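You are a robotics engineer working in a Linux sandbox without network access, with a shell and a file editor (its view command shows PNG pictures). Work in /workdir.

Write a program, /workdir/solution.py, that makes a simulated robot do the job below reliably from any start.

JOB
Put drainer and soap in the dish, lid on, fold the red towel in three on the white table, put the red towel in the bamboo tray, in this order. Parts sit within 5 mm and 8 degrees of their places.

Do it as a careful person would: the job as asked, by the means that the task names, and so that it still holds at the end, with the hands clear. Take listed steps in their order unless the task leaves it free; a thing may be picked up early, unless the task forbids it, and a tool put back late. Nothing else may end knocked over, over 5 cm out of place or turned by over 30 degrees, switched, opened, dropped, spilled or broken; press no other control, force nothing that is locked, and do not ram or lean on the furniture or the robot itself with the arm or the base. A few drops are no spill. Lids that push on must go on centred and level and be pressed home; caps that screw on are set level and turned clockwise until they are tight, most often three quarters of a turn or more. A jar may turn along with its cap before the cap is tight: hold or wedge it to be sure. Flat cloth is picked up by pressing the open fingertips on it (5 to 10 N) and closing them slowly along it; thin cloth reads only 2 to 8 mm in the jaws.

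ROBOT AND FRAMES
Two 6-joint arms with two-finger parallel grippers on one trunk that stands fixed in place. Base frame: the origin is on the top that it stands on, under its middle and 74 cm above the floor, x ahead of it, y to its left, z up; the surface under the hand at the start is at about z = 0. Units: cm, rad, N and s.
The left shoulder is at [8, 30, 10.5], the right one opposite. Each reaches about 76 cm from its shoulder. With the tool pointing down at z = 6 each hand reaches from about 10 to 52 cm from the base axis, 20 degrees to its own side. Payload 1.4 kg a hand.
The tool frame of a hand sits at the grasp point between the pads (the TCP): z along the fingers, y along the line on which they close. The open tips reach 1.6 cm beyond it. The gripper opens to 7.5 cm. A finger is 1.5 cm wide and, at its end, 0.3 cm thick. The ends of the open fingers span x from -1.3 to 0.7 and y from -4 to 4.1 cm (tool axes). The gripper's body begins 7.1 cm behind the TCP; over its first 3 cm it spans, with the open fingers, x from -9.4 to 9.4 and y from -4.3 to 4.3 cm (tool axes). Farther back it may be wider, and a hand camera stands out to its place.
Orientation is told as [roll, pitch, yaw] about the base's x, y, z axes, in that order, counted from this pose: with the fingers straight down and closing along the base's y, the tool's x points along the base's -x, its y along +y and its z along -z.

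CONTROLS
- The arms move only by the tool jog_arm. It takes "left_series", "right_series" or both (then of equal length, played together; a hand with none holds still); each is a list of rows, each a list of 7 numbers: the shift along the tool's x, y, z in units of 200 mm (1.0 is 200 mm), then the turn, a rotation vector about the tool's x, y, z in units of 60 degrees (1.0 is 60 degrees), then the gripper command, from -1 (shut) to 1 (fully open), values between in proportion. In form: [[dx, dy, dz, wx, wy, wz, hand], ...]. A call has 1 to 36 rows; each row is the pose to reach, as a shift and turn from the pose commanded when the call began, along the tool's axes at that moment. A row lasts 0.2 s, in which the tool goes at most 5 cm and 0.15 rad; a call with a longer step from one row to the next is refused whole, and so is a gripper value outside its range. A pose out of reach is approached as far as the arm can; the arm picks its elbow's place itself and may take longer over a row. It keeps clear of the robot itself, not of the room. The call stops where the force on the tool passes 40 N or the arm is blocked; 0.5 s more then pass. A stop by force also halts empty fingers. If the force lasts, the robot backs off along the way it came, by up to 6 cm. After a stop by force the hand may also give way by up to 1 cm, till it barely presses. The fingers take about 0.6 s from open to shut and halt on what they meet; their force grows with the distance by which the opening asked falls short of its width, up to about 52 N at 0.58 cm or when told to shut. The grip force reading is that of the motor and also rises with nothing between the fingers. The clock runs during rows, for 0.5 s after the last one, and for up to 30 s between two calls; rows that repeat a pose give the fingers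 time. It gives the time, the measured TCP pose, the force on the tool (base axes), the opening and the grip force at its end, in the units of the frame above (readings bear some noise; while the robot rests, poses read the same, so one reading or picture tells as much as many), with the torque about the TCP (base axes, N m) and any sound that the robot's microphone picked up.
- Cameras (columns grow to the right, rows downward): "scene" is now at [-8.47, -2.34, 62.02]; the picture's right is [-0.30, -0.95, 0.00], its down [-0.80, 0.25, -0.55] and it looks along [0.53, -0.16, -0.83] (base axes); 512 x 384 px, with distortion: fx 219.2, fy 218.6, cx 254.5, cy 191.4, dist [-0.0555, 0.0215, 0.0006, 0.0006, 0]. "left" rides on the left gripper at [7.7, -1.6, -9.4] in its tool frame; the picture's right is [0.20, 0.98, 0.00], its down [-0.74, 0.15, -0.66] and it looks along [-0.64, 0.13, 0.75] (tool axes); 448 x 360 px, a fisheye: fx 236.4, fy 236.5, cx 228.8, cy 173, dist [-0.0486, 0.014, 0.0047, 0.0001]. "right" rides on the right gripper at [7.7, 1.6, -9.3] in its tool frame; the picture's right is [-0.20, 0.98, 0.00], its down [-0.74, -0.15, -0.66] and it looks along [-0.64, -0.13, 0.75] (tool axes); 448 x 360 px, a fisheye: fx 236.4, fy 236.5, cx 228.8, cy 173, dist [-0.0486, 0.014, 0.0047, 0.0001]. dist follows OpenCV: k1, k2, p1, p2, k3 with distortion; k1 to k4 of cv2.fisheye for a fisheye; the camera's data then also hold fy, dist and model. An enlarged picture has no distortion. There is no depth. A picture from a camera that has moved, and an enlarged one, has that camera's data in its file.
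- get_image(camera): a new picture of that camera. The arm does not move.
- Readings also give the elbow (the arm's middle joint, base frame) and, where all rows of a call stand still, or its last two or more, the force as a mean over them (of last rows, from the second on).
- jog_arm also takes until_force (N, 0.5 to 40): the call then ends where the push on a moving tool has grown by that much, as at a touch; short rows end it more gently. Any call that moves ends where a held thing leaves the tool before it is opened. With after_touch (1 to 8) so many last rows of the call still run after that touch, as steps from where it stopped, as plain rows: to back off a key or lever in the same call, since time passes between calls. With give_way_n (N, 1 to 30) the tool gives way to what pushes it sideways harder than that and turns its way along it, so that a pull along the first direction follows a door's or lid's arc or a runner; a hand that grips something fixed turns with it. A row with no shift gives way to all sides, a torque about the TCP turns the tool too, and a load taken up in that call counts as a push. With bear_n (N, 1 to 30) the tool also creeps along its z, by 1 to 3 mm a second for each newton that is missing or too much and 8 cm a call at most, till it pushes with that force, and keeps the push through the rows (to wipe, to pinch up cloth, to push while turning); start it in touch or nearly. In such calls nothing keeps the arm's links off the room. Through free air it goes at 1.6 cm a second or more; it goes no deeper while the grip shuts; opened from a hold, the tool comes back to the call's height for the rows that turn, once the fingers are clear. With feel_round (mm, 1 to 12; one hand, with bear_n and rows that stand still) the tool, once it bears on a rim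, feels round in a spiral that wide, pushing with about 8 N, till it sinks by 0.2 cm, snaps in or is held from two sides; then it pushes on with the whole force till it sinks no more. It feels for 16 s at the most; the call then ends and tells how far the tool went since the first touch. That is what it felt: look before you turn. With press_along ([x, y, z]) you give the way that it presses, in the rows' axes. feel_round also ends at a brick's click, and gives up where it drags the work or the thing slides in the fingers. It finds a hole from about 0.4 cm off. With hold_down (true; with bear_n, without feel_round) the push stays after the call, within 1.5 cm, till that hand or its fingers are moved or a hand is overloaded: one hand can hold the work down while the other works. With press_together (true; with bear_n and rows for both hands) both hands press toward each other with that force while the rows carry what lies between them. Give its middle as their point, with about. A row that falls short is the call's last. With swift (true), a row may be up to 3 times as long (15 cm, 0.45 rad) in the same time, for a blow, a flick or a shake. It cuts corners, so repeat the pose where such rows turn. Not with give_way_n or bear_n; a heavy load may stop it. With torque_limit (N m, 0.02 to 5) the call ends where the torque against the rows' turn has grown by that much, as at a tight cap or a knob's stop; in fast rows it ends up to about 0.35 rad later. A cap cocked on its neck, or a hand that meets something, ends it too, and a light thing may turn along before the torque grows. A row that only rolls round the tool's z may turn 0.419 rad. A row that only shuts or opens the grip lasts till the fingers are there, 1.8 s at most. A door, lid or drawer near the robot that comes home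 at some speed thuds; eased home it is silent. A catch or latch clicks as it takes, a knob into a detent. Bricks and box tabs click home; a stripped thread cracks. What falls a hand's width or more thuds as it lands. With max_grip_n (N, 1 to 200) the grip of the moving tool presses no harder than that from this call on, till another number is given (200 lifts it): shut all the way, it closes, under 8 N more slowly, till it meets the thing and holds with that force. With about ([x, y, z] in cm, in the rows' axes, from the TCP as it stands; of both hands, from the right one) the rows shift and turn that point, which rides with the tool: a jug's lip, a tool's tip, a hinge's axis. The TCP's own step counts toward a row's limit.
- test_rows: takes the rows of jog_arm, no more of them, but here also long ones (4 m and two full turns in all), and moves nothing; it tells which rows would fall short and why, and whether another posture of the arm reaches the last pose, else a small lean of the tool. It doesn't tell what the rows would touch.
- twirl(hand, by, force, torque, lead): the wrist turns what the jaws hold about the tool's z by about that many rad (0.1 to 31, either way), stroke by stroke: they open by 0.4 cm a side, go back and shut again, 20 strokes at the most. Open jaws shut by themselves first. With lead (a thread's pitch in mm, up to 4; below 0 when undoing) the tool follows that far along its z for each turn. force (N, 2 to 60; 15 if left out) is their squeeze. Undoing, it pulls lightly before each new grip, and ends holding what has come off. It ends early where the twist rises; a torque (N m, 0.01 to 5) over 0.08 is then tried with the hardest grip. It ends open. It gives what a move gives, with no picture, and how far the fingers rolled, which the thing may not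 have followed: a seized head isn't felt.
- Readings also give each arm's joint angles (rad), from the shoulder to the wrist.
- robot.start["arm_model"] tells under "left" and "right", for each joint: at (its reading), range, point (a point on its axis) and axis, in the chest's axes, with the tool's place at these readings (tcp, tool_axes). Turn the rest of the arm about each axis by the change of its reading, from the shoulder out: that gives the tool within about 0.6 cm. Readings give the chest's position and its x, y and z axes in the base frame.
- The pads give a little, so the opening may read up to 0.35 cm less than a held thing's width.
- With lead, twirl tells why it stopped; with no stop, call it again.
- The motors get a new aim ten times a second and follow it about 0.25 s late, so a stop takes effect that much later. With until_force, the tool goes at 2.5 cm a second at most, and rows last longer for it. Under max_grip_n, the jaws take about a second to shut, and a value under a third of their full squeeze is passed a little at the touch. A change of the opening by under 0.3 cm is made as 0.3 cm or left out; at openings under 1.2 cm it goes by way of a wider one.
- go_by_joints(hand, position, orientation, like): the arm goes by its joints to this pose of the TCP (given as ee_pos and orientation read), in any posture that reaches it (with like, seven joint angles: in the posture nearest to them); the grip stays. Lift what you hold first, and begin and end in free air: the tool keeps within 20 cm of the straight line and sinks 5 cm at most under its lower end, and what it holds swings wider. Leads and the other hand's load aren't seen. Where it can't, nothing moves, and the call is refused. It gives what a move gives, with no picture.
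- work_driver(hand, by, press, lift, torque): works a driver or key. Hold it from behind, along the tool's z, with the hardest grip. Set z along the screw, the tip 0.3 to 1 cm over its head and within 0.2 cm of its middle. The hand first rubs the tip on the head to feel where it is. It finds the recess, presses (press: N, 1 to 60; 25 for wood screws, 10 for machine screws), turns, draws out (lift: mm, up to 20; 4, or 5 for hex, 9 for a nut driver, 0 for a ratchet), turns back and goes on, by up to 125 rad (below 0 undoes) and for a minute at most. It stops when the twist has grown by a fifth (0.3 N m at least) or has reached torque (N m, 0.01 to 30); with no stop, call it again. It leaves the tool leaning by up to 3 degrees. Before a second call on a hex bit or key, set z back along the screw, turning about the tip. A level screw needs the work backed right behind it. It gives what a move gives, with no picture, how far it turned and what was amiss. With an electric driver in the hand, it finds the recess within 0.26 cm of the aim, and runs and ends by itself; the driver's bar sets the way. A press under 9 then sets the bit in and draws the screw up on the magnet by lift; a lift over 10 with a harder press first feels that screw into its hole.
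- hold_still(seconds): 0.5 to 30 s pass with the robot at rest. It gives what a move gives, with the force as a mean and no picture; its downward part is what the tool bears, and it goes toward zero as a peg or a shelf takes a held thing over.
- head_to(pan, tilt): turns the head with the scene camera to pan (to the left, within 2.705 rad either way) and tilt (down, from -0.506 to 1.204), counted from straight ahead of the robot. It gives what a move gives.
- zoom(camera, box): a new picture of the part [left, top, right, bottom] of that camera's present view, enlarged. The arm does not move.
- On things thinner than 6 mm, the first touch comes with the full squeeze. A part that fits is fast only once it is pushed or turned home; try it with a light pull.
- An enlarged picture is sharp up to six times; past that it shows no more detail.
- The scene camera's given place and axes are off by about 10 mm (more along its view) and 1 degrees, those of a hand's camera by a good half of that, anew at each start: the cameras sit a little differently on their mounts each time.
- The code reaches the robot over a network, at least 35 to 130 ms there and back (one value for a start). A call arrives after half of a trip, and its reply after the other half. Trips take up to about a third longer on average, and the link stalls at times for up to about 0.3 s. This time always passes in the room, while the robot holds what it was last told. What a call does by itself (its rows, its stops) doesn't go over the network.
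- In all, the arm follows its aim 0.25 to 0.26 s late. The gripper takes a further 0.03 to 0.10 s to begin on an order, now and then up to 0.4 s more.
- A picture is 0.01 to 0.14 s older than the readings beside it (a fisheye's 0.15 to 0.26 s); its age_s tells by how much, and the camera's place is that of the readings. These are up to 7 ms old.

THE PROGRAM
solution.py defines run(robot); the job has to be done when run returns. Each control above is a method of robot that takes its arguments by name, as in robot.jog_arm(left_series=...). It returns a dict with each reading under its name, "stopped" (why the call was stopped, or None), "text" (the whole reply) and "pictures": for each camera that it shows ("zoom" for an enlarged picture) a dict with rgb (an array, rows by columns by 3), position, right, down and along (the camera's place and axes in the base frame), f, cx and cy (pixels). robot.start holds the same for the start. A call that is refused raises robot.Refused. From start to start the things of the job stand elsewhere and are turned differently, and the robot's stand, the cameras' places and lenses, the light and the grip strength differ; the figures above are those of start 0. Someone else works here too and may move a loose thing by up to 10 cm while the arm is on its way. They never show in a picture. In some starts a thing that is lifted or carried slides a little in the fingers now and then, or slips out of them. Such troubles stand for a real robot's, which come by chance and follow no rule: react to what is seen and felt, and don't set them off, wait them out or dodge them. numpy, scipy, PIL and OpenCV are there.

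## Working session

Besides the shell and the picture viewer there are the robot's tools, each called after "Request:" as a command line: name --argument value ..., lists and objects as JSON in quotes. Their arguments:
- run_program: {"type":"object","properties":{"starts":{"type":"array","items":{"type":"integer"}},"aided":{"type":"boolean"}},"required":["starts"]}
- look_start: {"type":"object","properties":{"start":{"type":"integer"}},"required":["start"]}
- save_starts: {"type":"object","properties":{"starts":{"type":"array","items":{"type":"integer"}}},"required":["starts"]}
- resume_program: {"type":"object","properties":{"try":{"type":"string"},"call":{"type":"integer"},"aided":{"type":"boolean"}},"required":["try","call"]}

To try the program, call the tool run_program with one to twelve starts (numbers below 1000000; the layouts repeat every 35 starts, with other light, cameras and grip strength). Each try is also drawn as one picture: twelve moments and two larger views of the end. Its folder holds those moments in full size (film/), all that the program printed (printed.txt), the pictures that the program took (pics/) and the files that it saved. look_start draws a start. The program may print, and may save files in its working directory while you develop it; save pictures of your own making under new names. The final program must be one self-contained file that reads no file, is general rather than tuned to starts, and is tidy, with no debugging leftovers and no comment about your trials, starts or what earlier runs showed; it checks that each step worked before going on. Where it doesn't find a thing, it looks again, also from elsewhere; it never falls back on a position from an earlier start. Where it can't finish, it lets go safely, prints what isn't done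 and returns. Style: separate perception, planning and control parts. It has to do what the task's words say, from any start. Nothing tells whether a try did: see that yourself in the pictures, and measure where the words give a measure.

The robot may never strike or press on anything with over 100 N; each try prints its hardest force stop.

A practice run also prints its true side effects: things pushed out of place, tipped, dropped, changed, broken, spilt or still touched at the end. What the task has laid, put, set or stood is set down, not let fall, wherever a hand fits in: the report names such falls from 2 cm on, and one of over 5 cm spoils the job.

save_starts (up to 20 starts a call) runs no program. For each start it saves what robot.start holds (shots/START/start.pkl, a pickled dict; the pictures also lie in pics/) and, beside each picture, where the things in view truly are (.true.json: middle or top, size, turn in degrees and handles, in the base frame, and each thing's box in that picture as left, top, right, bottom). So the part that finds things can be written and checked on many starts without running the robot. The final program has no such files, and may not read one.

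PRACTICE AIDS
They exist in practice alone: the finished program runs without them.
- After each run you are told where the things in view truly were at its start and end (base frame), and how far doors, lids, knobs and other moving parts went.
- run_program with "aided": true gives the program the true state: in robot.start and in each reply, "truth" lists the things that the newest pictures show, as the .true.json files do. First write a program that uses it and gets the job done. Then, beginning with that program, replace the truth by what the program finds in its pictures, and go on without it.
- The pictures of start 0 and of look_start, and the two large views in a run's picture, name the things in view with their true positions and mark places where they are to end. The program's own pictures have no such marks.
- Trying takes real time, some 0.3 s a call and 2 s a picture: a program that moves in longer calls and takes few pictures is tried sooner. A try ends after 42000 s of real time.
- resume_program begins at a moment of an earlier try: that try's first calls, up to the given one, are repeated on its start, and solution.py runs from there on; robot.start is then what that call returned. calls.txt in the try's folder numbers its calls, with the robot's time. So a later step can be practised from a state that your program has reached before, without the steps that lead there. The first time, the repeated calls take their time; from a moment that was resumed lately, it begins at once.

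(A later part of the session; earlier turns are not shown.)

```bash
cd /workdir && cat dev/src/40_percep.py dev/src/42_things.py
```

```text
# ======================================================================================================================
# Perception: cameras and colours
# ======================================================================================================================

@dataclass
class View:
    """A picture with its camera.

    The columns of `axes` are the picture's right, its down and the line of sight; `hidden` marks the robot itself.
    """
    rgb: np.ndarray
    position: np.ndarray
    axes: np.ndarray
    matrix: np.ndarray
    distortion: np.ndarray
    fisheye: bool
    hidden: np.ndarray = False

    @classmethod
    def of(cls, picture):
        matrix = np.array([[picture["f"], 0, picture["cx"]], [0, picture.get("fy", picture["f"]), picture["cy"]],
                           [0, 0, 1.0]])
        axes = Rotation.from_matrix(np.array([picture["right"], picture["down"], picture["along"]]).T).as_matrix()
        return cls(np.asarray(picture["rgb"]), np.array(picture["position"], float), axes, matrix,
                   np.array(picture.get("dist", np.zeros(5)), float), picture.get("model") == "fisheye")

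    def moved(self, correction):
        """The same picture from a camera that is shifted and turned by six numbers in its own axes."""
        return replace(self, position=self.position + self.axes @ correction[:3],
                       axes=self.axes @ rotation_matrix(correction[3:]))

    def project(self, points):
        local = (np.asarray(points, float) - self.position) @ self.axes
        across = np.maximum(np.hypot(local[..., 0], local[..., 1]), 1e-9)
        if self.fisheye:
            angle = np.arctan2(across, local[..., 2])
            flat = local[..., :2] * (angle * np.polyval([*self.distortion[::-1], 1], angle ** 2) / across)[..., None]
        else:
            k1, k2, p1, p2, k3 = self.distortion
            x, y = np.moveaxis(local[..., :2] / np.maximum(local[..., 2:], 1e-3), -1, 0)
            r2 = x * x + y * y
            gain = np.polyval([k3, k2, k1, 1], np.minimum(r2, 3.0))
            flat = np.stack([x * gain + 2 * p1 * x * y + p2 * (r2 + 2 * x * x),
                             y * gain + 2 * p2 * x * y + p1 * (r2 + 2 * y * y)], -1)
        return flat * self.matrix[[0, 1], [0, 1]] + self.matrix[:2, 2]

    def rays(self, pixels):
        pixels = np.asarray(pixels, float)
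        flat = (pixels - self.matrix[:2, 2]) / self.matrix[[0, 1], [0, 1]]
        if self.fisheye:
            angle = radius = np.maximum(np.linalg.norm(flat, axis=-1, keepdims=True), 1e-9)
            for _ in range(6):
                angle = radius / np.polyval([*self.distortion[::-1], 1], angle ** 2)
            local = np.concatenate([flat / radius * np.sin(angle), np.cos(angle)], -1)
        else:
            if self.distortion.any():
                flat = cv2.undistortPoints(pixels.reshape(-1, 1, 2), self.matrix, self.distortion).reshape(flat.shape)
            local = unit(at_height(flat, 1.0))
        return local @ self.axes.T

    def on_plane(self, pixels, height):
        """Where the pixels' rays meet the level plane at this height."""
        rays = self.rays(pixels)
        return self.position + rays * ((height - self.position[2]) / np.minimum(rays[..., 2], -1e-3))[..., None]

    def sees(self, points, border=2):
        pixels = self.project(points)
        ahead = (np.asarray(points, float) - self.position) @ self.axes[:, 2] > 0.5
        return ahead & np.all((pixels >= border) & (pixels < np.array(self.rgb.shape[1::-1]) - 1 - border), -1)


def sample(image, pixels):
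    """Interpolated values of an image at an array of pixel places."""
    pixels = np.asarray(pixels, np.float32)
    grid = pixels.reshape(-1, pixels.shape[-2], 2) if pixels.ndim > 1 else pixels.reshape(1, 1, 2)
    values = cv2.remap(image, grid, None, cv2.INTER_LINEAR, borderMode=cv2.BORDER_REPLICATE)
    return values.reshape(pixels.shape[:-1] + image.shape[2:])


def scale_at(view, point):
    """Pixels to a centimetre."""
    return np.linalg.norm(view.project(point + 0.1 * view.axes[:, 0]) - view.project(point)) * 10


def hull_mask(view, groups, margin=0.0):
    """The pixels inside the convex hull of any of these groups of pixels, or within a margin of it."""
    mask = np.zeros(view.rgb.shape[:2], np.uint8)
    for pixels in groups:
        hull = cv2.convexHull(np.clip(np.round(pixels), -4000, 4000).astype(np.int32).reshape(-1, 2))
        cv2.fillPoly(mask, [hull], 1)
        cv2.polylines(mask, [hull], True, 1, 1 + int(2 * margin))
    return mask.astype(bool)


# Each material's hue, how far that may stray (degrees), and its least saturation in the shade and in glare.
COLOURS = {"red": (6, 14, 0.38, 0.32), "wood": (35, 13, 0.29, 0.16), "teal": (176, 30, 0.12, 0.12),
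           "purple": (276, 42, 0.12, 0.12)}
FINGERTIP = np.array([0.48, 0.17, 1.6])
FINGER = np.array([[0.55, 0, 1.6], [0.55, 0.35, 1.6], [-0.6, 0, 1.6], [0.6, 0, -1], [-1.3, 0, -1], [0.5, 2.4, -5],
                   [0.5, 2.6, -7], [0.3, 0, -7], [-4, 0, -7], [-4, 2.6, -7], [-0.3, 1.3, -2]])
PLATE_HOLES = np.array([[4, 21, 0.1], [8, 21, 0.1], [4, 25, 0.1], [8, 25, 0.1], [4, 35, 0.1], [4, 39, 0.1]])


def white_point(rgb):
    """The colour of the bright, nearly grey surfaces in a picture, with a mean of one."""
    pixels = rgb[::3, ::3].reshape(-1, 3).astype(np.float32)
    high, low = pixels.max(1), pixels.min(1)
    pixels = pixels[(high < 250) & (low > 0.55 * high) & (low > 40)]
    if len(pixels) < 200:
        return None
    pixels = pixels[pixels.sum(1) >= np.percentile(pixels.sum(1), 60)]
    return np.median(pixels / pixels.mean(1, keepdims=True), 0)


def balanced(rgb, white):
    """The picture as floats without its colour cast; burnt-out pixels stay white."""
    rgb = rgb.astype(np.float32)
    burnt = np.clip((rgb.max(-1, keepdims=True) - 240) / 15, 0, 1) * (rgb.min(-1, keepdims=True) > 190)
    return (rgb / white * (1 - burnt) + rgb.max(-1, keepdims=True) * burnt).astype(np.float32) / 255


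def colour_strength(rgb, material):
    """How much each pixel looks like the material, from 0 to 1."""
    hue, spread, *saturations = COLOURS[material]
    hsv = cv2.cvtColor(cv2.GaussianBlur(rgb, (0, 0), 0.8), cv2.COLOR_RGB2HSV)
    saturation = np.interp(hsv[..., 2], (0.55, 0.85), saturations).astype(np.float32)
    by_hue = 0.5 + (spread - np.abs(wrap(hsv[..., 0] - hue, 360))) / (0.6 * spread)
    by_saturation = 0.5 + (hsv[..., 1] - saturation) / np.minimum(1.2 * saturation, 0.2)
    by_chroma = hsv[..., 1] * hsv[..., 2] / 0.045 - 0.5
    return np.clip(np.minimum(np.minimum(by_hue, by_saturation), by_chroma), 0, 1)


def colour_mask(rgb, material):
    return colour_strength(rgb, material) > 0.5


def fingertips(pose, opening):
    """The two corners of the fingers that stand out farthest in the hand's own picture."""
    return pose[0] + (FINGERTIP + [0, opening / 2, 0]) * [[1, -1, 1], [1, 1, 1]] @ pose[1].T


def find_fingertip(brightness, guess):
    """The apex of the dark finger that reaches up to about this pixel, or None where the contrast is poor."""
    zoom, (left, top) = 4, np.round(guess).astype(int) - (28, 24)
    window = cv2.resize(brightness[top:top + 64, left:left + 56], None, fx=zoom, fy=zoom, interpolation=cv2.INTER_CUBIC)
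    dark, bright = np.percentile(window, 6), np.percentile(window[:40 * zoom], 30)
    if bright < 1.7 * dark + 0.06:
        return None
    labels, _ = ndimage.label(window < (1.2 * dark + 0.8 * bright) / 2)
    at_foot = np.bincount(labels[-1], minlength=2)[1:]
    rows, columns = np.nonzero(labels == at_foot.argmax() + 1)
    if not at_foot.any() or rows.min() == 0:
        return None
    apex = rows < rows.min() + 2 * zoom
    return (np.array([columns[apex].mean(), rows.min()]) + 0.5) / zoom - 0.5 + (left, top)


def mount_correction(view, tips, brightness):
    """The shift of a hand's camera that puts the fingertips where its picture shows them, or None."""
    found = [find_fingertip(brightness, pixel) for pixel in view.project(tips)]
    if any(pixel is None for pixel in found):
        return None
    spread = np.array([0.3, 0.3, 0.75, 0.008, 0.008, 0.008])
    fit = least_squares(lambda x: np.append((view.moved(x * spread).project(tips) - found).ravel() / 0.5, x), np.zeros(6))
    return fit.x * spread if fit.cost < 14 else None


def find_holes(view, holes):
    """Pairs of a base plate's hole and the pixel at which a close-up shows it."""
    brightness = cv2.GaussianBlur(view.rgb.max(-1), (0, 0), 1.0)
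    size = np.linalg.norm(view.project(holes[0] + [0, 0.55, 0]) - view.project(holes[0]))
    plate = cv2.morphologyEx(brightness, cv2.MORPH_OPEN, np.ones((int(2 * size), int(2 * size))))
    table = np.percentile(brightness, 80)
    labels, count = ndimage.label((brightness - plate > 0.35 * (table - plate)) & (plate < 0.62 * table))
    spots = []
    for index, box in enumerate(ndimage.find_objects(labels), 1):
        rows, columns = np.nonzero(labels[box] == index)
        extent = np.array([np.ptp(columns), np.ptp(rows)]) + 1
        if extent.min() > 0.7 * size and extent.max() < 1.5 * size and len(rows) > 0.65 * extent.prod():
            spots.append((columns.mean() + box[1].start, rows.mean() + box[0].start))
    if not spots:
        return []
    offsets = np.array(spots)[None] - view.project(holes)[:, None]
    misses = np.linalg.norm(offsets[None] - offsets.reshape(-1, 1, 1, 2), axis=-1)
    votes = (misses.min(2) < 1.2 * size).sum(1) - np.linalg.norm(offsets.reshape(-1, 2), axis=1) / (7 * size)
    misses = misses[votes.argmax()]
    return [(hole, spots[row.argmin()]) for hole, row in zip(holes, misses) if row.min() < 1.2 * size]


def scene_correction(whole, close_ups):
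    """The shift of the scene camera that puts the holes of the base plates where the close-ups show them, or None."""
    holes, pixels = [], []
    for hand, view in close_ups.items():
        found = find_holes(view, PLATE_HOLES * [1, SIDE[hand], 1])
        if len(found) < 3:
            return None
        holes += [hole for hole, _ in found]
        pixels += [whole.project(view.on_plane(pixel, 0.0)) for _, pixel in found]
    spread = np.array([0.6, 0.6, 0.9, 0.011, 0.011, 0.011])
    holes, pixels = np.array(holes), np.array(pixels)
    while len(holes) >= 6:
        fit = least_squares(lambda x: np.append((whole.moved(x * spread).project(holes) - pixels).ravel() / 0.08, x),
                            np.zeros(6))
        misses = np.linalg.norm(fit.fun[:-6].reshape(-1, 2), axis=1)
        if misses.max() < 4:
            return fit.x * spread
        holes, pixels = np.delete(holes, misses.argmax(), 0), np.delete(pixels, misses.argmax(), 0)
    return None


def robot_mask(view, camera, arms):
    """The part of a picture that the robot hides."""
    if camera in HANDS:
        fingers = [placed((FINGER + [0, arms.width(camera) / 2, 0]) * [1, side, 1], arms.pose(camera)) for side in (-1, 1)]
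        unlit = ndimage.binary_opening(view.rgb.max(-1) < 0.1, iterations=4)
        return hull_mask(view, [view.project(finger) for finger in fingers], 3) | ndimage.binary_dilation(unlit, iterations=4)
    groups = []
    for hand in HANDS:
        for centre, radius in list(zip(*arm_spheres(hand, arms.joints(hand), arms.width(hand))))[5:]:
            ray = unit(centre - view.position)
            if ray @ view.axes[:, 2] > 0.5:
                across = unit(np.cross(ray, view.axes[:, 1]))
                ring = direction(np.arange(0, 6.2, 0.52)) @ np.stack([across, np.cross(ray, across)])
                groups.append(view.project(centre + radius * ring))
    return hull_mask(view, groups)


class Eyes:
    """Takes pictures, and gives them free of colour cast and with the cameras' places corrected."""

    def __init__(self, arms):
        self.arms = arms
        self.white = {camera: np.ones(3) for camera in ("scene", *HANDS)}
        self.correction = {camera: np.zeros(6) for camera in self.white}
        self.mounts = {hand: [] for hand in HANDS}
        for camera, picture in arms.reading.get("pictures", {}).items():
            self.develop(camera, picture)

    def develop(self, camera, picture):
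        view = View.of(picture)
        white = white_point(view.rgb)
        if white is not None:
            self.white[camera] = white
        view.rgb = balanced(view.rgb, self.white[camera])
        if camera in HANDS and self.arms.opening[camera] == OPEN and len(self.mounts[camera]) < 5:
            tips = fingertips(self.arms.pose(camera), self.arms.width(camera))
            mount = mount_correction(view, tips, view.rgb.max(-1))
            if mount is not None:
                self.mounts[camera].append(mount)
                self.correction[camera] = np.median(self.mounts[camera], 0)
        return self.corrected(camera, view)

    def corrected(self, camera, view):
        view = view.moved(self.correction[camera])
        return replace(view, hidden=robot_mask(view, camera, self.arms))

    def look(self, camera):
        return self.develop(camera, self.arms.call("get_image", camera=camera)["pictures"][camera])

    def enlarge(self, camera, whole, points):
        """A close-up that holds these points; `whole` is a picture of that camera from where it is now."""
        pixels = whole.project(np.reshape(points, (-1, 3)))
        frame = np.array(whole.rgb.shape[1::-1], float)
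        size = frame * np.clip((np.ptp(pixels, axis=0) / frame).max(), 1 / 6, 0.98)
        corner = np.clip((pixels.min(0) + pixels.max(0) - size) / 2, 0, frame - size - 0.01)
        reply = self.arms.call("zoom", camera=camera, box=[float(value) for value in (*corner, *(corner + size))])
        view = View.of(reply["pictures"]["zoom"])
        view.rgb = balanced(view.rgb, self.white[camera])
        return self.corrected(camera, view)

    def calibrate_scene(self):
        """Corrects the scene camera's place by the base plates, which have to be in view."""
        self.correction["scene"] = np.zeros(6)
        whole = self.look("scene")
        plates = {hand: self.enlarge("scene", whole, arm_base(hand) + [[-6, -13, 0], [6, 13, 0]]) for hand in HANDS}
        correction = scene_correction(whole, plates)
        if correction is not None:
            self.correction["scene"] = correction
        return correction is not None
# ======================================================================================================================
# Perception: rigid things
# ======================================================================================================================

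def rounded_ring(half_length, half_width, radius, height):
    angles = np.radians(np.arange(0, 91, 15)[None] + np.arange(0, 360, 90)[:, None])
    corners = np.array([[1, 1], [-1, 1], [-1, -1], [1, -1]]) * (half_length - radius, half_width - radius)
    return at_height((corners[:, None] + radius * direction(angles)).reshape(-1, 2), height)


def bulged_ring(half_length, half_width, power, height):
    rays = direction(np.radians(np.arange(0, 360, 7.5)))
    return at_height(rays / np.linalg.norm(rays, power, axis=1, keepdims=True) * (half_length, half_width), height)


class Shape:
    """A thing as the convex hull of some rings. Its origin is the middle of its foot, and x runs along its length.

    Below `mirrors` its sides show the table rather than their own colour.
    """

    def __init__(self, name, material, height, rings, mirrors=-1.0):
        self.name, self.material, self.height, self.mirrors = name, material, height, mirrors
        self.points = np.concatenate(rings)
        self.half = self.points[:, :2].max(0)


DISH = Shape("dish", "teal", 1.3, [bulged_ring(6.17, 4.56, 4.9, 0.1), bulged_ring(6.2, 4.59, 4.9, 0.3),
                                   rounded_ring(5.05, 3.45, 1.65, 1.2)])
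DRAINER = Shape("drainer", "wood", 1.3, [rounded_ring(4.2, 2.6, 0.1, height) for height in (0.55, 1.3)])
SOAP = Shape("soap", "purple", 1.9, [rounded_ring(3.1 - inset, 2.0 - inset, 0.6 - inset, height)
                                     for inset, height in ((0.3, 0.08), (0, 0.55), (0, 1.35), (0.3, 1.82))])
LID = Shape("lid", "teal", 6.3, [rounded_ring(5.67 - inset, 4.07 - inset, 2.1 - inset, height)
                                 for inset, height in ((0, 0), (0, 3.6), (0.13, 4.0), (0.6, 4.2))], mirrors=3.0)
TRAY = Shape("tray", "wood", 2.8, [rounded_ring(18.5 - inset, 12.5 - inset, 1.6 - inset, height)
                                   for inset, height in ((0.2, 0), (0, 0.4), (0, 2.6), (0.2, 2.8))])
TABLE_HALF = np.array([69.0, 35.0])
SEAT = {DRAINER: 0.6, SOAP: 1.9, LID: 0.5}


def outline(view, shape, pose, count=96):
    """Evenly spaced points of the thing's outline as this camera sees it, in the thing's own frame."""
    rays = placed(shape.points, pose) - view.position
    along = unit(rays.mean(0))
    right = unit(np.cross(view.axes[:, 1], along))
    flat = rays @ np.stack([right, np.cross(along, right)], 1) / (rays @ along)[:, None]
    hull = cv2.convexHull(flat.astype(np.float32), returnPoints=False)[:, 0]
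    hull = np.append(hull, hull[0])
    length = np.append(0, np.cumsum(np.linalg.norm(np.diff(flat[hull], axis=0), axis=1)))
    marks = np.linspace(0, length[-1], count, endpoint=False)
    return np.stack([np.interp(marks, length, column) for column in shape.points[hull].T], 1)


def silhouette(view, shape, pose, margin=0.0):
    pixels = view.project(placed(outline(view, shape, pose, 48), pose))
    return hull_mask(view, [pixels], margin * scale_at(view, pose[0]))


def material_map(view, shape):
    """Where the picture shows the thing's material, with its slots filled in."""
    strength = colour_strength(view.rgb, shape.material)
    if shape is DRAINER:
        slot = int(0.45 * view.matrix[0, 0] / (view.position[2] / max(-view.axes[2, 2], 0.6))) | 1
        strength = cv2.morphologyEx(strength, cv2.MORPH_CLOSE, cv2.getStructuringElement(cv2.MORPH_ELLIPSE, (slot + 2,) * 2))
    return strength


def edges_near(rgb, strength, hidden, pixels, reach):
    """For the points of an outline: the outward normal, the edge's place, whether there is one, and whether that is unknown.

    The edge is the steepest change of colour close to where the material ends.
    """
    outward = -normal(unit(np.roll(pixels, -1, 0) - np.roll(pixels, 1, 0)))
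    along = np.linspace(-1.4, 1.4, 57) * reach
    places = pixels[:, None] + outward[:, None] * along[:, None]
    step = along[1] - along[0]
    blur = max(1.0 / step, 1.0)
    profile = sample(strength, places)
    fall = -ndimage.gaussian_filter1d(profile, blur, axis=1, order=1) * blur * 2.5
    beyond = np.maximum.accumulate(ndimage.uniform_filter1d(profile, 5, axis=1)[:, ::-1], 1)[:, ::-1]
    beyond = beyond[:, np.minimum(np.arange(57) + int(3 * blur) + 2, 56)]
    best = (fall * (1.05 - beyond) * (np.abs(along) <= reach)).argmax(1)
    change = np.linalg.norm(ndimage.gaussian_filter1d(sample(rgb, places), blur, axis=1, order=1), axis=-1)
    weight = ((change + 1e-4) * np.exp(-((along - along[best, None]) / max(2.5, step)) ** 2)) ** 6
    edges = pixels + outward * (weight @ along / weight.sum(1))[:, None]
    inside = np.all((edges > 3) & (edges < np.array(strength.shape[::-1]) - 4), 1)
    found, within = fall[np.arange(len(pixels)), best] > 0.2, sample(rgb, pixels - 3 * outward)
    washed_out = ~found & ((within.min(-1) > 0.93) | (within.max(-1) < 0.17))
    return outward, edges, found, (sample(hidden, edges) > 0.1) | (sample(hidden, pixels) > 0.1) | ~inside | washed_out


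def shifted(pose, change):
    return pose[0] + change[:3], rotation_matrix(change[3:]) @ pose[1]


ON_TABLE = np.array([5, 5, 1e-3, 1e-4, 1e-4, 1])


def fit_outline(view, shape, pose, spread=ON_TABLE, hidden=False, reaches=(1.2, 0.6, 0.3, 0.25)):
    """The pose near this one in which the outline lies on the picture's edges.

    Also gives the share of the outline's visible part that agrees, and the share of it that is visible.
    """
    strength, hidden = material_map(view, shape), (view.hidden | hidden).astype(np.float32)
    change = np.zeros(6)
    for reach in reaches:
        now = shifted(pose, change * spread)
        points = outline(view, shape, now)
        scale = scale_at(view, now[0])
        outward, edges, found, unknown = edges_near(view.rgb, strength, hidden, view.project(placed(points, now)),
                                                    max(reach * scale, 2.5))
        unknown |= points[:, 2] < shape.mirrors
        found, noise = found & ~unknown, max(0.03, 0.006 * shape.half[0]) * scale + 0.5

        def misses(x):
            return ((view.project(placed(points, shifted(pose, x * spread))) - edges) * outward).sum(1)

        def costs(x):
            error = misses(x)[found] / (noise + 0.25 * (reach - reaches[-1]) * scale)
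            return np.append(np.sign(error) * np.sqrt(np.log1p(error ** 2)) * 0.6, x)

        change = least_squares(costs, change, method="lm", diff_step=1e-4, xtol=1e-4).x
    agrees = found & (np.abs(misses(change)) < 2 * noise)
    return shifted(pose, change * spread), agrees.sum() / max((~unknown).sum(), 1), (~unknown).mean()


def search_outline(view, shape, pose, reach, turns=(0.0,), hidden=False):
    """The pose, slid sideways by up to `reach` and turned, whose outline best parts the material from what is round it."""
    strength, known = material_map(view, shape), (~(view.hidden | hidden)).astype(np.float32)
    band = 0.09 * shape.half[0] + 0.1
    slides = at_height(square_grid((0, 0), reach, band * 0.8).reshape(-1, 2), 0.0)
    best = (-np.inf, pose)
    for turn in turns:
        turned = (pose[0], turn_about(2, turn) @ pose[1])
        points = outline(view, shape, turned, 40)
        pixels = view.project(placed(points, turned))
        outward = -normal(unit(np.roll(pixels, -1, 0) - np.roll(pixels, 1, 0))) * band * scale_at(view, pose[0])
        keep = points[:, 2] >= shape.mirrors
        pixels = view.project(placed(points[keep], turned) + slides[:, None])
        inner, outer = pixels - outward[keep], pixels + outward[keep]
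        weight = sample(known, inner) * sample(known, outer)
        scores = ((sample(strength, inner) - sample(strength, outer)) * weight).sum(1) / (weight.sum(1) + 20)
        if scores.max() > best[0]:
            best = (scores.max(), (pose[0] + slides[scores.argmax()], turned[1]))
    return best[1], best[0]


def find_table(view):
    """The pose of the table top: the rectangle that is brighter than its surroundings all along its edge."""
    length, width = (2 * TABLE_HALF).astype(int)
    white = np.log(view.rgb.min(-1) + 0.05)
    known = (view.rgb.max(-1) > 0.15) & ~colour_mask(view.rgb, "red") & ~colour_mask(view.rgb, "teal")
    best = (-np.inf, None)
    for yaw in np.radians(np.arange(0, 180, 1.0)):
        grid = placed(at_height(square_grid((0, 0), 120, 1.0), 0.0), standing((25, 10), yaw))
        pixels = view.project(grid)
        values, seen = sample(white, pixels), sample(known.astype(np.float32), pixels) * view.sees(grid)
        score = 0.0
        for axis, span, gap in ((0, length, width), (1, width, length)):
            rise = np.clip(np.roll(values, -1, axis) - np.roll(values, 1, axis), -0.25, 0.25)
            rise *= np.roll(seen, -1, axis) * np.roll(seen, 1, axis)
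            rise = ndimage.uniform_filter1d(rise, span, 1 - axis, mode="constant") * span
            score += ndimage.shift(rise, np.eye(2)[axis] * gap / 2, order=0)
            score -= ndimage.shift(rise, -np.eye(2)[axis] * gap / 2, order=0)
        if score.max() > best[0]:
            best = (score.max(), standing(grid.reshape(-1, 3)[score.argmax()], yaw))
    return best[1]


def table_margin(table, points):
    """How far inside the table's edge the points are."""
    local = (np.asarray(points, float)[..., :2] - table[0][:2]) @ table[1][:2, :2]
    return (TABLE_HALF - np.abs(local)).min(-1)


def patches(view, table, material, size, height, without=False):
    """The places on the table where most of a material lies within about `size`, the best first."""
    grid = at_height(square_grid((35, 10), 85, 0.5), height)
    strength = colour_strength(view.rgb, material) * ~(view.hidden | without)
    amount = sample(strength.astype(np.float32), view.project(grid)) * view.sees(grid) * (table_margin(table, grid) > -1)
    amount = cv2.GaussianBlur(amount, (0, 0), size)
    peaks = (amount == ndimage.maximum_filter(amount, int(3 * size) | 1)) & (amount > 0.1)
    return grid[peaks][np.argsort(-amount[peaks])][:, :2]
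```

```bash
cd /workdir && cat dev/src/44_scene.py dev/src/45_towel.py dev/src/50_plan.py
```

```text
# ======================================================================================================================
# Perception: the scene
# ======================================================================================================================

ALL_TURNS = np.radians(np.arange(0, 180, 10))
IN_AIR = np.array([1.5, 1.5, 1.0, 0.05, 0.05, 0.1])
REVISITED = np.array([0.6, 0.6, 0.12, 0.008, 0.008, 0.03])
IN_HAND = np.array([0.5, 0.5, 0.4, 0.04, 0.04, 0.05])


@dataclass
class Scene:
    """What is known of the table top: the things' poses, other tall things, and points of the towel with its height."""
    table: tuple
    poses: dict = field(default_factory=dict)
    clutter: list = field(default_factory=list)
    cloth: np.ndarray = field(default_factory=lambda: np.zeros((0, 3)))

    def rest_height(self, shape, xy):
        in_dish = shape in SEAT and DISH in self.poses and distance(xy, self.poses[DISH][0]) < 2.5
        return SEAT[shape] if in_dish else 0.0

    def seat(self, shape):
        """Where a part belongs."""
        return raised(self.poses[DISH], SEAT[shape])

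    def seat_error(self, shape):
        """How a part is off its place: in x, in y and in its turn."""
        pose, seat = self.poses[shape], self.seat(shape)
        return np.append((pose[0] - seat[0])[:2], wrap(yaw_of(pose) - yaw_of(seat), np.pi))

    def over_dish(self, shape):
        return distance(self.poses[shape][0], self.poses[DISH][0]) < 5


def confusing(view, shape, poses):
    """The part of a picture in which other things cover this one's outline or blend with it."""
    mask = np.zeros(view.rgb.shape[:2], bool)
    for other, pose in poses.items():
        above = shape in poses and pose[0][2] + other.height > poses[shape][0][2] + shape.height + 0.2
        if other is not shape and (above or other.material == shape.material) and view.sees(pose[0], -200):
            mask |= silhouette(view, other, pose, 0.25)
    return mask


def around(pose, shape, margin):
    return placed(shape.points * (1 + margin / np.append(shape.half, shape.height)), pose)


def fit_on_table(view, shape, pose, scene, reach, turns):
    hidden = confusing(view, shape, {**scene.poses, shape: pose})
    pose, _ = search_outline(view, shape, pose, reach, turns, hidden)
    pose = standing(pose[0], yaw_of(pose), scene.rest_height(shape, pose[0]))
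    reaches = (2.0, 1.0, 0.6) if shape is TRAY else (0.9, 0.5, 0.3, 0.25)
    pose, agrees, visible = fit_outline(view, shape, pose, ON_TABLE, hidden, reaches)
    return standing(pose[0], yaw_of(pose), pose[0][2]), agrees * min(visible / 0.2, 1)


def find_thing(eyes, camera, whole, shape, scene):
    """Looks for a thing where it was last seen, then wherever its colour shows. Gives its pose, or None."""
    sure, best = 0.88 if shape.material == "teal" else 0.7, (None, 0.5)
    if shape in scene.poses:
        last = scene.poses[shape]
        last = standing(last[0], yaw_of(last), scene.rest_height(shape, last[0]))
        view = eyes.enlarge(camera, whole, around(last, shape, 2.5))
        best = max(best, fit_on_table(view, shape, last, scene, 1.0, (-0.12, 0.0, 0.12)), key=lambda fit: fit[1])
    others = {other: pose for other, pose in scene.poses.items() if other.material == shape.material}
    size = 16 if shape is TRAY else 5
    for xy in patches(whole, scene.table, shape.material, size, 1.0, confusing(whole, shape, others))[:4]:
        if best[1] > sure:
            break
        guess = standing(xy, 0.0, scene.rest_height(shape, xy))
        view = eyes.enlarge(camera, whole, at_height(square_grid(xy, shape.half[0] + 5, 2), 1.0))
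        best = max(best, fit_on_table(view, shape, guess, scene, 0.25 * size + 2.5, ALL_TURNS), key=lambda fit: fit[1])
    note('found', shape.name, best[1], best[0] and best[0][0])
    return best[0]


def find_clutter(view, scene):
    """Places of greenish things other than the dish and its lid."""
    known = [pose[0] for shape, pose in scene.poses.items() if shape.material == "teal"]
    return [xy for xy in patches(view, scene.table, "teal", 5, 6.0) if all(distance(xy, place) > 11 for place in known)]


def cloth_points(view, table):
    """Points that cover the towel, with a guess at its height: low near its outline, higher within."""
    grid, strength = square_grid((35, 10), 75, 1.0), colour_strength(view.rgb, "red")
    levels = np.array([sample(strength, view.project(at_height(grid, z))) > 0.5 for z in np.arange(0.3, 6, 1.0)])
    red = ndimage.binary_opening(levels[0] & view.sees(at_height(grid, 0)) & (table_margin(table, grid) > -8))
    height = np.minimum(1.2 * ndimage.distance_transform_edt(red), np.cumprod(levels, 0).sum(0))
    return at_height(grid, height)[::2, ::2][red[::2, ::2]]


def fit_by_hand(view, shape, poses, reach, spread=IN_AIR):
    """The pose of a thing in a hand's picture, as the arm's readings place it.

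    It is searched for within `reach` of where it is expected. With no reach, a thing that hardly shows is taken to be
    there.
    """
    hidden = confusing(view, shape, poses) | ndimage.binary_dilation(colour_mask(view.rgb, "red"), iterations=3)
    pose = search_outline(view, shape, poses[shape], reach, (-0.1, 0.0, 0.1), hidden)[0] if reach else poses[shape]
    pose, agrees, visible = fit_outline(view, shape, pose, spread, hidden, (0.9, 0.5, 0.3, 0.25))
    note('fit', shape.name, agrees, visible, pose[0] - poses[shape][0], np.degrees(rotation_vector(pose[1] @ poses[shape][1].T)))
    keep_fit(view, shape, pose, hidden)
    if visible < 0.16 and not reach:
        return poses[shape]
    if visible < 0.16 or agrees < (0.5 if reach else 0.3):
        raise Failed(f"the {shape.name} is not where it should be")
    return pose


def seating_error(view, shape, dish):
    """How a hand's picture shows a part to be off its place in x, in y and in its turn; None if it is not down."""
    part = fit_by_hand(view, shape, {DISH: dish, shape: compose(dish, standing((0, 0), 0.0, SEAT[shape]))}, 0.0, IN_HAND)
    dish = fit_by_hand(view, DISH, {DISH: dish, shape: part}, 0.0, REVISITED)
    offset, rot = compose(inverted(dish), part)
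    note('SITS', shape.name, offset, np.degrees(np.arccos(rot[2, 2])), 'true', truth_error(shape))
    if (offset[2] - SEAT[shape]) / 0.5 + np.arccos(rot[2, 2]) / 0.09 > (1.2 if shape is LID else 1.8):
        return None
    return np.append((turn_about(2, yaw_of(dish)) @ offset)[:2], wrap(heading(rot[:, 0]), np.pi))
# ======================================================================================================================
# Perception: the towel
# ======================================================================================================================

CLOTH = 0.3
WIDTH, LENGTH = 30.0, 45.3


def cloth_map(view, grid, height):
    """For points of a level plane: 1 where the picture shows the towel, -1 where something bright, else 0."""
    red = colour_mask(view.rgb, "red")
    brightness = view.rgb.max(-1)
    unknown = ndimage.binary_dilation(~red & (brightness < 0.3 * np.percentile(brightness, 90)), iterations=1)
    signs = np.where(red, 1.0, np.where(unknown, 0.0, -1.0)).astype(np.float32)
    points = at_height(grid, height)
    return sample(signs, view.project(points)) * view.sees(points).astype(np.float32)


def find_corner(view, guess, inward, height=CLOTH, reach=3.0):
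    """The towel's corner near a guess: its tip, the heading that halves it and how well a wedge fits there (0 to 1)."""
    radius = 3.2

    def best_wedge(centre, reach, step, middles, spreads):
        grid, offsets = square_grid(centre, reach + radius, step), square_grid((0, 0), radius, step)
        signs, out = cloth_map(view, grid, height), np.linalg.norm(offsets, axis=-1)
        fits = []
        for middle, spread in itertools.product(middles, spreads):
            beyond = np.abs(wrap(heading(offsets) - middle)) - spread
            band = (out < radius) & (out * np.sin(np.minimum(np.abs(beyond), np.pi / 2)) < 0.9)
            inside, outside = band & (beyond < 0), band & (beyond > 0)
            wedge = (inside / inside.sum() - outside / outside.sum()).astype(np.float32) / 2
            _, score, _, (column, row) = cv2.minMaxLoc(cv2.matchTemplate(signs, wedge, cv2.TM_CCORR))
            fits.append((grid[row + len(offsets) // 2, column + len(offsets) // 2], middle, score))
        return max(fits, key=lambda fit: fit[2])

    tip, middle, _ = best_wedge(guess, reach, 0.2, inward + np.radians(np.arange(-36, 37, 9)), np.radians([38, 45]))
    return best_wedge(tip, 0.6, 0.1, middle + np.radians([-6, -3, 0, 3, 6]), np.radians([36, 41, 45, 50]))


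@dataclass
class Corner:
    """A point of the towel's outline that juts out. `inward` halves it; `quality` is 1 for a flat, square corner."""
    tip: np.ndarray
    inward: float
    quality: float = 1.0
    index: int = 0


class Towel:
    """The lying towel as one picture shows it: its outline (anticlockwise, in even steps) and its corners."""

    STEP, GRAIN = 0.5, 0.25

    def __init__(self, view, near, height=CLOTH):
        grid = square_grid(near, 40, self.GRAIN)
        red = ndimage.binary_fill_holes(ndimage.binary_closing(cloth_map(view, grid, height) > 0, iterations=2))
        contours, _ = cv2.findContours(ndimage.binary_opening(red).astype(np.uint8), cv2.RETR_EXTERNAL, cv2.CHAIN_APPROX_NONE)
        contour = max(contours, key=cv2.contourArea, default=None)
        self.area = 0.0 if contour is None else cv2.contourArea(contour) * self.GRAIN ** 2
        if self.area < 60:
            raise Failed("the towel does not show")
        cells = ndimage.gaussian_filter1d(contour[::-1, 0].astype(float), 1.0, axis=0, mode="wrap")
        length = np.append(0, np.cumsum(np.linalg.norm(np.diff(cells, axis=0), axis=1))) * self.GRAIN
        cells = np.stack([np.interp(np.arange(0, length[-1], self.STEP), length, column) for column in cells.T], 1)
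        self.outline = grid[0, 0] + cells * self.GRAIN
        self.middle = grid[red].mean(0)
        inner = ndimage.binary_erosion(red, iterations=3)
        shade = np.log(sample(view.rgb[..., 0].copy(), view.project(at_height(grid, height))) + 0.03)
        slope = ndimage.gaussian_gradient_magnitude(shade, 1.0) / self.GRAIN
        self.inside, self.creases = grid[inner], np.clip(slope[inner] / 0.3, 0, 1)
        self.corners = self.find_corners()

    def creased(self, points, reach):
        """How creased the cloth is within reach of these points, from 0 to 1."""
        near = distance(self.inside[:, None], np.reshape(points, (-1, 2))).min(1) < reach
        return self.creases[near].mean() if near.any() else 1.0

    def stretch(self, first, last):
        """The part of the outline that leads from one index to another."""
        return self.outline[(first + np.arange((last - first) % len(self.outline) + 1)) % len(self.outline)]

    def find_corners(self, span=8):
        ahead, behind = (unit(np.roll(self.outline, by, 0) - self.outline) for by in (-span, span))
        angle = (heading(behind) - heading(ahead)) % (2 * np.pi)
        corners = []
        for index in np.flatnonzero((angle == ndimage.minimum_filter1d(angle, 2 * span, mode="wrap")) & (angle < 2.5)):
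            sides = self.stretch(index + 2, index + span), self.stretch(index - span, index - 2)[::-1]
            first, second = (heading(side[-1] - side[0]) for side in sides)
            spread, tip = (second - first) % (2 * np.pi), self.outline[index]
            flaws = [(spread - np.pi / 2) / 0.7, (angle[index] - spread) / 0.6, self.creased(tip, 4.5) / 0.6]
            corners.append(Corner(tip, heading(ahead[index]) + angle[index] / 2, np.exp(-np.dot(flaws, flaws)), index))
        return corners

    def likely_edges(self):
        """Pairs of corners that may be the two ends of a short edge, the likeliest first."""
        rated = []
        for first, second in itertools.permutations(self.corners, 2):
            edge, apart = self.stretch(first.index, second.index), distance(first.tip, second.tip)
            if 13 < apart < WIDTH + 3 and len(edge) < len(self.outline) / 2:
                score = first.quality + second.quality + max(first.quality, second.quality) + 2 * apart / WIDTH
                score -= 2 * self.creased(edge[::4], 3.0) + max(len(edge) * self.STEP - WIDTH - 3, 0) / 6
                rated.append((score, first, second))
        return [pair for _, *pair in sorted(rated, key=lambda entry: -entry[0])]

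    def open_edges(self):
        """The short edges that lie straight and flat with both their corners."""
        edges = []
        for first, second in self.likely_edges():
            along = unit(second.tip - first.tip)
            bow = np.abs((self.stretch(first.index, second.index) - first.tip) @ normal(along)).max()
            skew = max(abs(wrap(first.inward - heading(along) - np.pi / 4)), abs(wrap(second.inward - heading(-along) + np.pi / 4)))
            if distance(first.tip, second.tip) > WIDTH - 2.6 and bow < 2.0 and skew < 0.3 and min(first.quality, second.quality) > 0.6:
                edges.append((first, second))
        return edges

    def box(self):
        """The least rectangle round the towel: its middle, the heading of its length, its length and its width."""
        middle, size, degrees = cv2.minAreaRect(self.outline.astype(np.float32))
        return np.array(middle), np.radians(degrees) + (size[0] < size[1]) * np.pi / 2, max(size), min(size)

    def is_stack(self):
        _, _, length, width = self.box()
        return abs(length - WIDTH - 1) < 3.5 and abs(width - LENGTH / 3 - 2) < 3.5 and self.area > 0.83 * length * width

    def outside(self, tray):
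        """The share of the towel that lies outside the tray."""
        local = placed(at_height(self.inside, 0.0), inverted(tray))[:, :2]
        return np.any(np.abs(local) > TRAY.half, 1).mean()


def find_end(view, end, reach=3.0):
    """The middle of the folded towel's end in a hand's picture, and how clearly it shows (0 to 1)."""
    ahead, across = np.meshgrid(np.arange(-reach - 1, reach + 1.01, 0.1), np.arange(-7, 7.1, 0.5))
    signs = cloth_map(view, at_site(np.append(end.tip, end.inward + np.pi), ahead, across), 0.5)
    profile = signs.sum(0) / (np.abs(signs).sum(0) + 1)
    fall = np.convolve(profile, np.append(-np.ones(10), np.ones(10)) / 20, "valid")
    return end.tip - (ahead[0, 10 + fall.argmax()] - 0.05) * direction(end.inward), fall.max()


def lower_edge(view, site):
    """The site of the edge that trails on the table under the hanging towel, or None if it does not lie straight."""
    found = [find_corner(view, at_site(site, 0, SIDE[hand] * WIDTH / 2), site[2] - SIDE[hand] * np.pi / 4, reach=7.0) for hand in HANDS]
    (left, _, left_score), (right, _, right_score) = found
    note('lower edge', site, site_between(left, right), distance(left, right), left_score, right_score)
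    straight = min(left_score, right_score) > 0.78 and abs(distance(left, right) - WIDTH + 0.5) < 2.2
    return site_between(left, right) if straight else None


# ======================================================================================================================
# Planning
# ======================================================================================================================

class Obstacles:
    """What stands on the table, as upright blocks: x, y, yaw, half length, half width, corner radius and height."""

    def __init__(self, scene, without=()):
        rows = [(*xy, 0, 6, 6, 6, 12) for xy in scene.clutter]
        rows += [(x, y, 0, 1.3, 1.3, 1.3, z) for x, y, z in scene.cloth]
        for shape, pose in scene.poses.items():
            if shape not in without:
                x, y, z = pose[0]
                rows.append((x, y, yaw_of(pose), *shape.half, 0.2 * shape.half.min(), z + shape.points[:, 2].max()))
                rows.append((x, y, 0, 1, 1, 1, z + shape.height))
        along = scene.table[1][:2, 0]
        along = along * np.sign(along @ (scene.poses[TRAY][0] - scene.table[0])[:2] if TRAY in scene.poses else along[1])
        rows.append((*(scene.table[0][:2] + along * (TABLE_HALF[0] + 50)), heading(along), 51, 150, 1, 200))
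        self.blocks = np.array(rows, float)

    def gap(self, centres, radii):
        """The least gap between the blocks and a set of spheres, or each of an array of such sets."""
        x, y, yaw, half_length, half_width, radius, height = self.blocks.T
        dx, dy = centres[..., :1] - x, centres[..., 1:2] - y
        along = np.abs(dx * np.cos(yaw) + dy * np.sin(yaw)) - half_length + radius
        across = np.abs(dy * np.cos(yaw) - dx * np.sin(yaw)) - half_width + radius
        side = np.hypot(np.maximum(along, 0), np.maximum(across, 0)) + np.minimum(np.maximum(along, across), 0) - radius
        top = centres[..., 2:] - height
        apart = np.hypot(np.maximum(side, 0), np.maximum(top, 0)) + np.minimum(np.maximum(side, top), 0)
        return (apart.min(-1) - radii).min(-1)

    def arm_gap(self, hand, joints, opening):
        """The least gap between an arm and the blocks, the robot itself or, but for the fingers, the table."""
        centres, radii = arm_spheres(hand, joints, opening)
        table = (centres[..., 7:-6, 2] - radii[7:-6]).min(-1)
        return np.minimum(np.minimum(self.gap(centres[..., 7:, :], radii[7:]), table), own_gap((centres, radii)))

    def allow(self, hand, poses, opening, room=0.08, gap=0.5):
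        """Which of an array of tool poses the arm can take up."""
        joints = inverse(hand, *poses)
        allowed = np.array(joint_room(joints) > room)
        allowed[allowed] = self.arm_gap(hand, joints[allowed], opening) > gap
        return allowed


def other_hand(hand):
    return HANDS[1 - HANDS.index(hand)]


RAISED = np.array([PARKED[1:5], [0.0, 1.45, 1.2, np.pi / 2], [0.45, 1.1, 0.95, np.pi / 2]])


def joint_path(hand, start, goal, opening, obstacles, other):
    """The shortest of a few ways through free air, as closely spaced joint angles, or None."""
    def vias(joints):
        above = [reaching(hand, raised(forward(hand, joints), by), 0.6) for by in (5, 12)]
        return [via for via in above if via is not None] + [np.array([joints[0], *high, joints[5]]) for high in RAISED]

    ways = [[start, *first, *second, goal] for first in [[], *zip(vias(start))] for second in [[], *zip(vias(goal))]]
    for way in sorted(ways, key=lambda way: np.linalg.norm(np.diff(way, axis=0), axis=1).sum()):
        path = np.vstack([start, resample(way, (np.abs(np.diff(way, axis=0)).max(1) / 0.04).astype(int) + 1)])
        spheres = arm_spheres(hand, path, opening)
        tips = spheres[0][:, -2:]
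        gaps = np.min([obstacles.arm_gap(hand, path, opening), sphere_gap(spheres, other), tips[..., 2].min(1)], 0)
        gone = np.append(0, np.cumsum(np.linalg.norm(np.diff(tips[:, 0], axis=0), axis=1)))
        if np.all(gaps >= np.minimum(np.minimum(gaps[0] + 0.15 * gone, gaps[-1] + 0.15 * (gone[-1] - gone)) - 0.4, 2.5)):
            return path
    return None


def rows_needed(hand, path):
    """For each point of a path of joint angles, how many rows it takes to get there."""
    tcps, rots = forward(hand, path)
    turns = np.linalg.norm(rotation_vector(np.swapaxes(rots[:-1], 1, 2) @ rots[1:]), axis=1)
    shifts = np.linalg.norm(np.diff(tcps, axis=0), axis=1)
    return np.append(0, np.cumsum(np.maximum(np.maximum(turns / Arms.ROW_TURN, shifts / Arms.ROW_SHIFT), 1e-6))) * 1.06


def spread_over(hand, path, count):
    """So many points of a path of joint angles, equally far apart in rows."""
    rows = rows_needed(hand, path)
    return np.stack([np.interp(np.linspace(0, rows[-1], count + 1)[1:], rows, column) for column in path.T], 1)


def resample(corners, counts):
    """Points along a polyline, so many to each leg; the first corner is left out."""
    corners = np.array(corners, float)
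    return np.concatenate([np.linspace(a, b, n + 1)[1:] for a, b, n in zip(corners, corners[1:], counts)])
```

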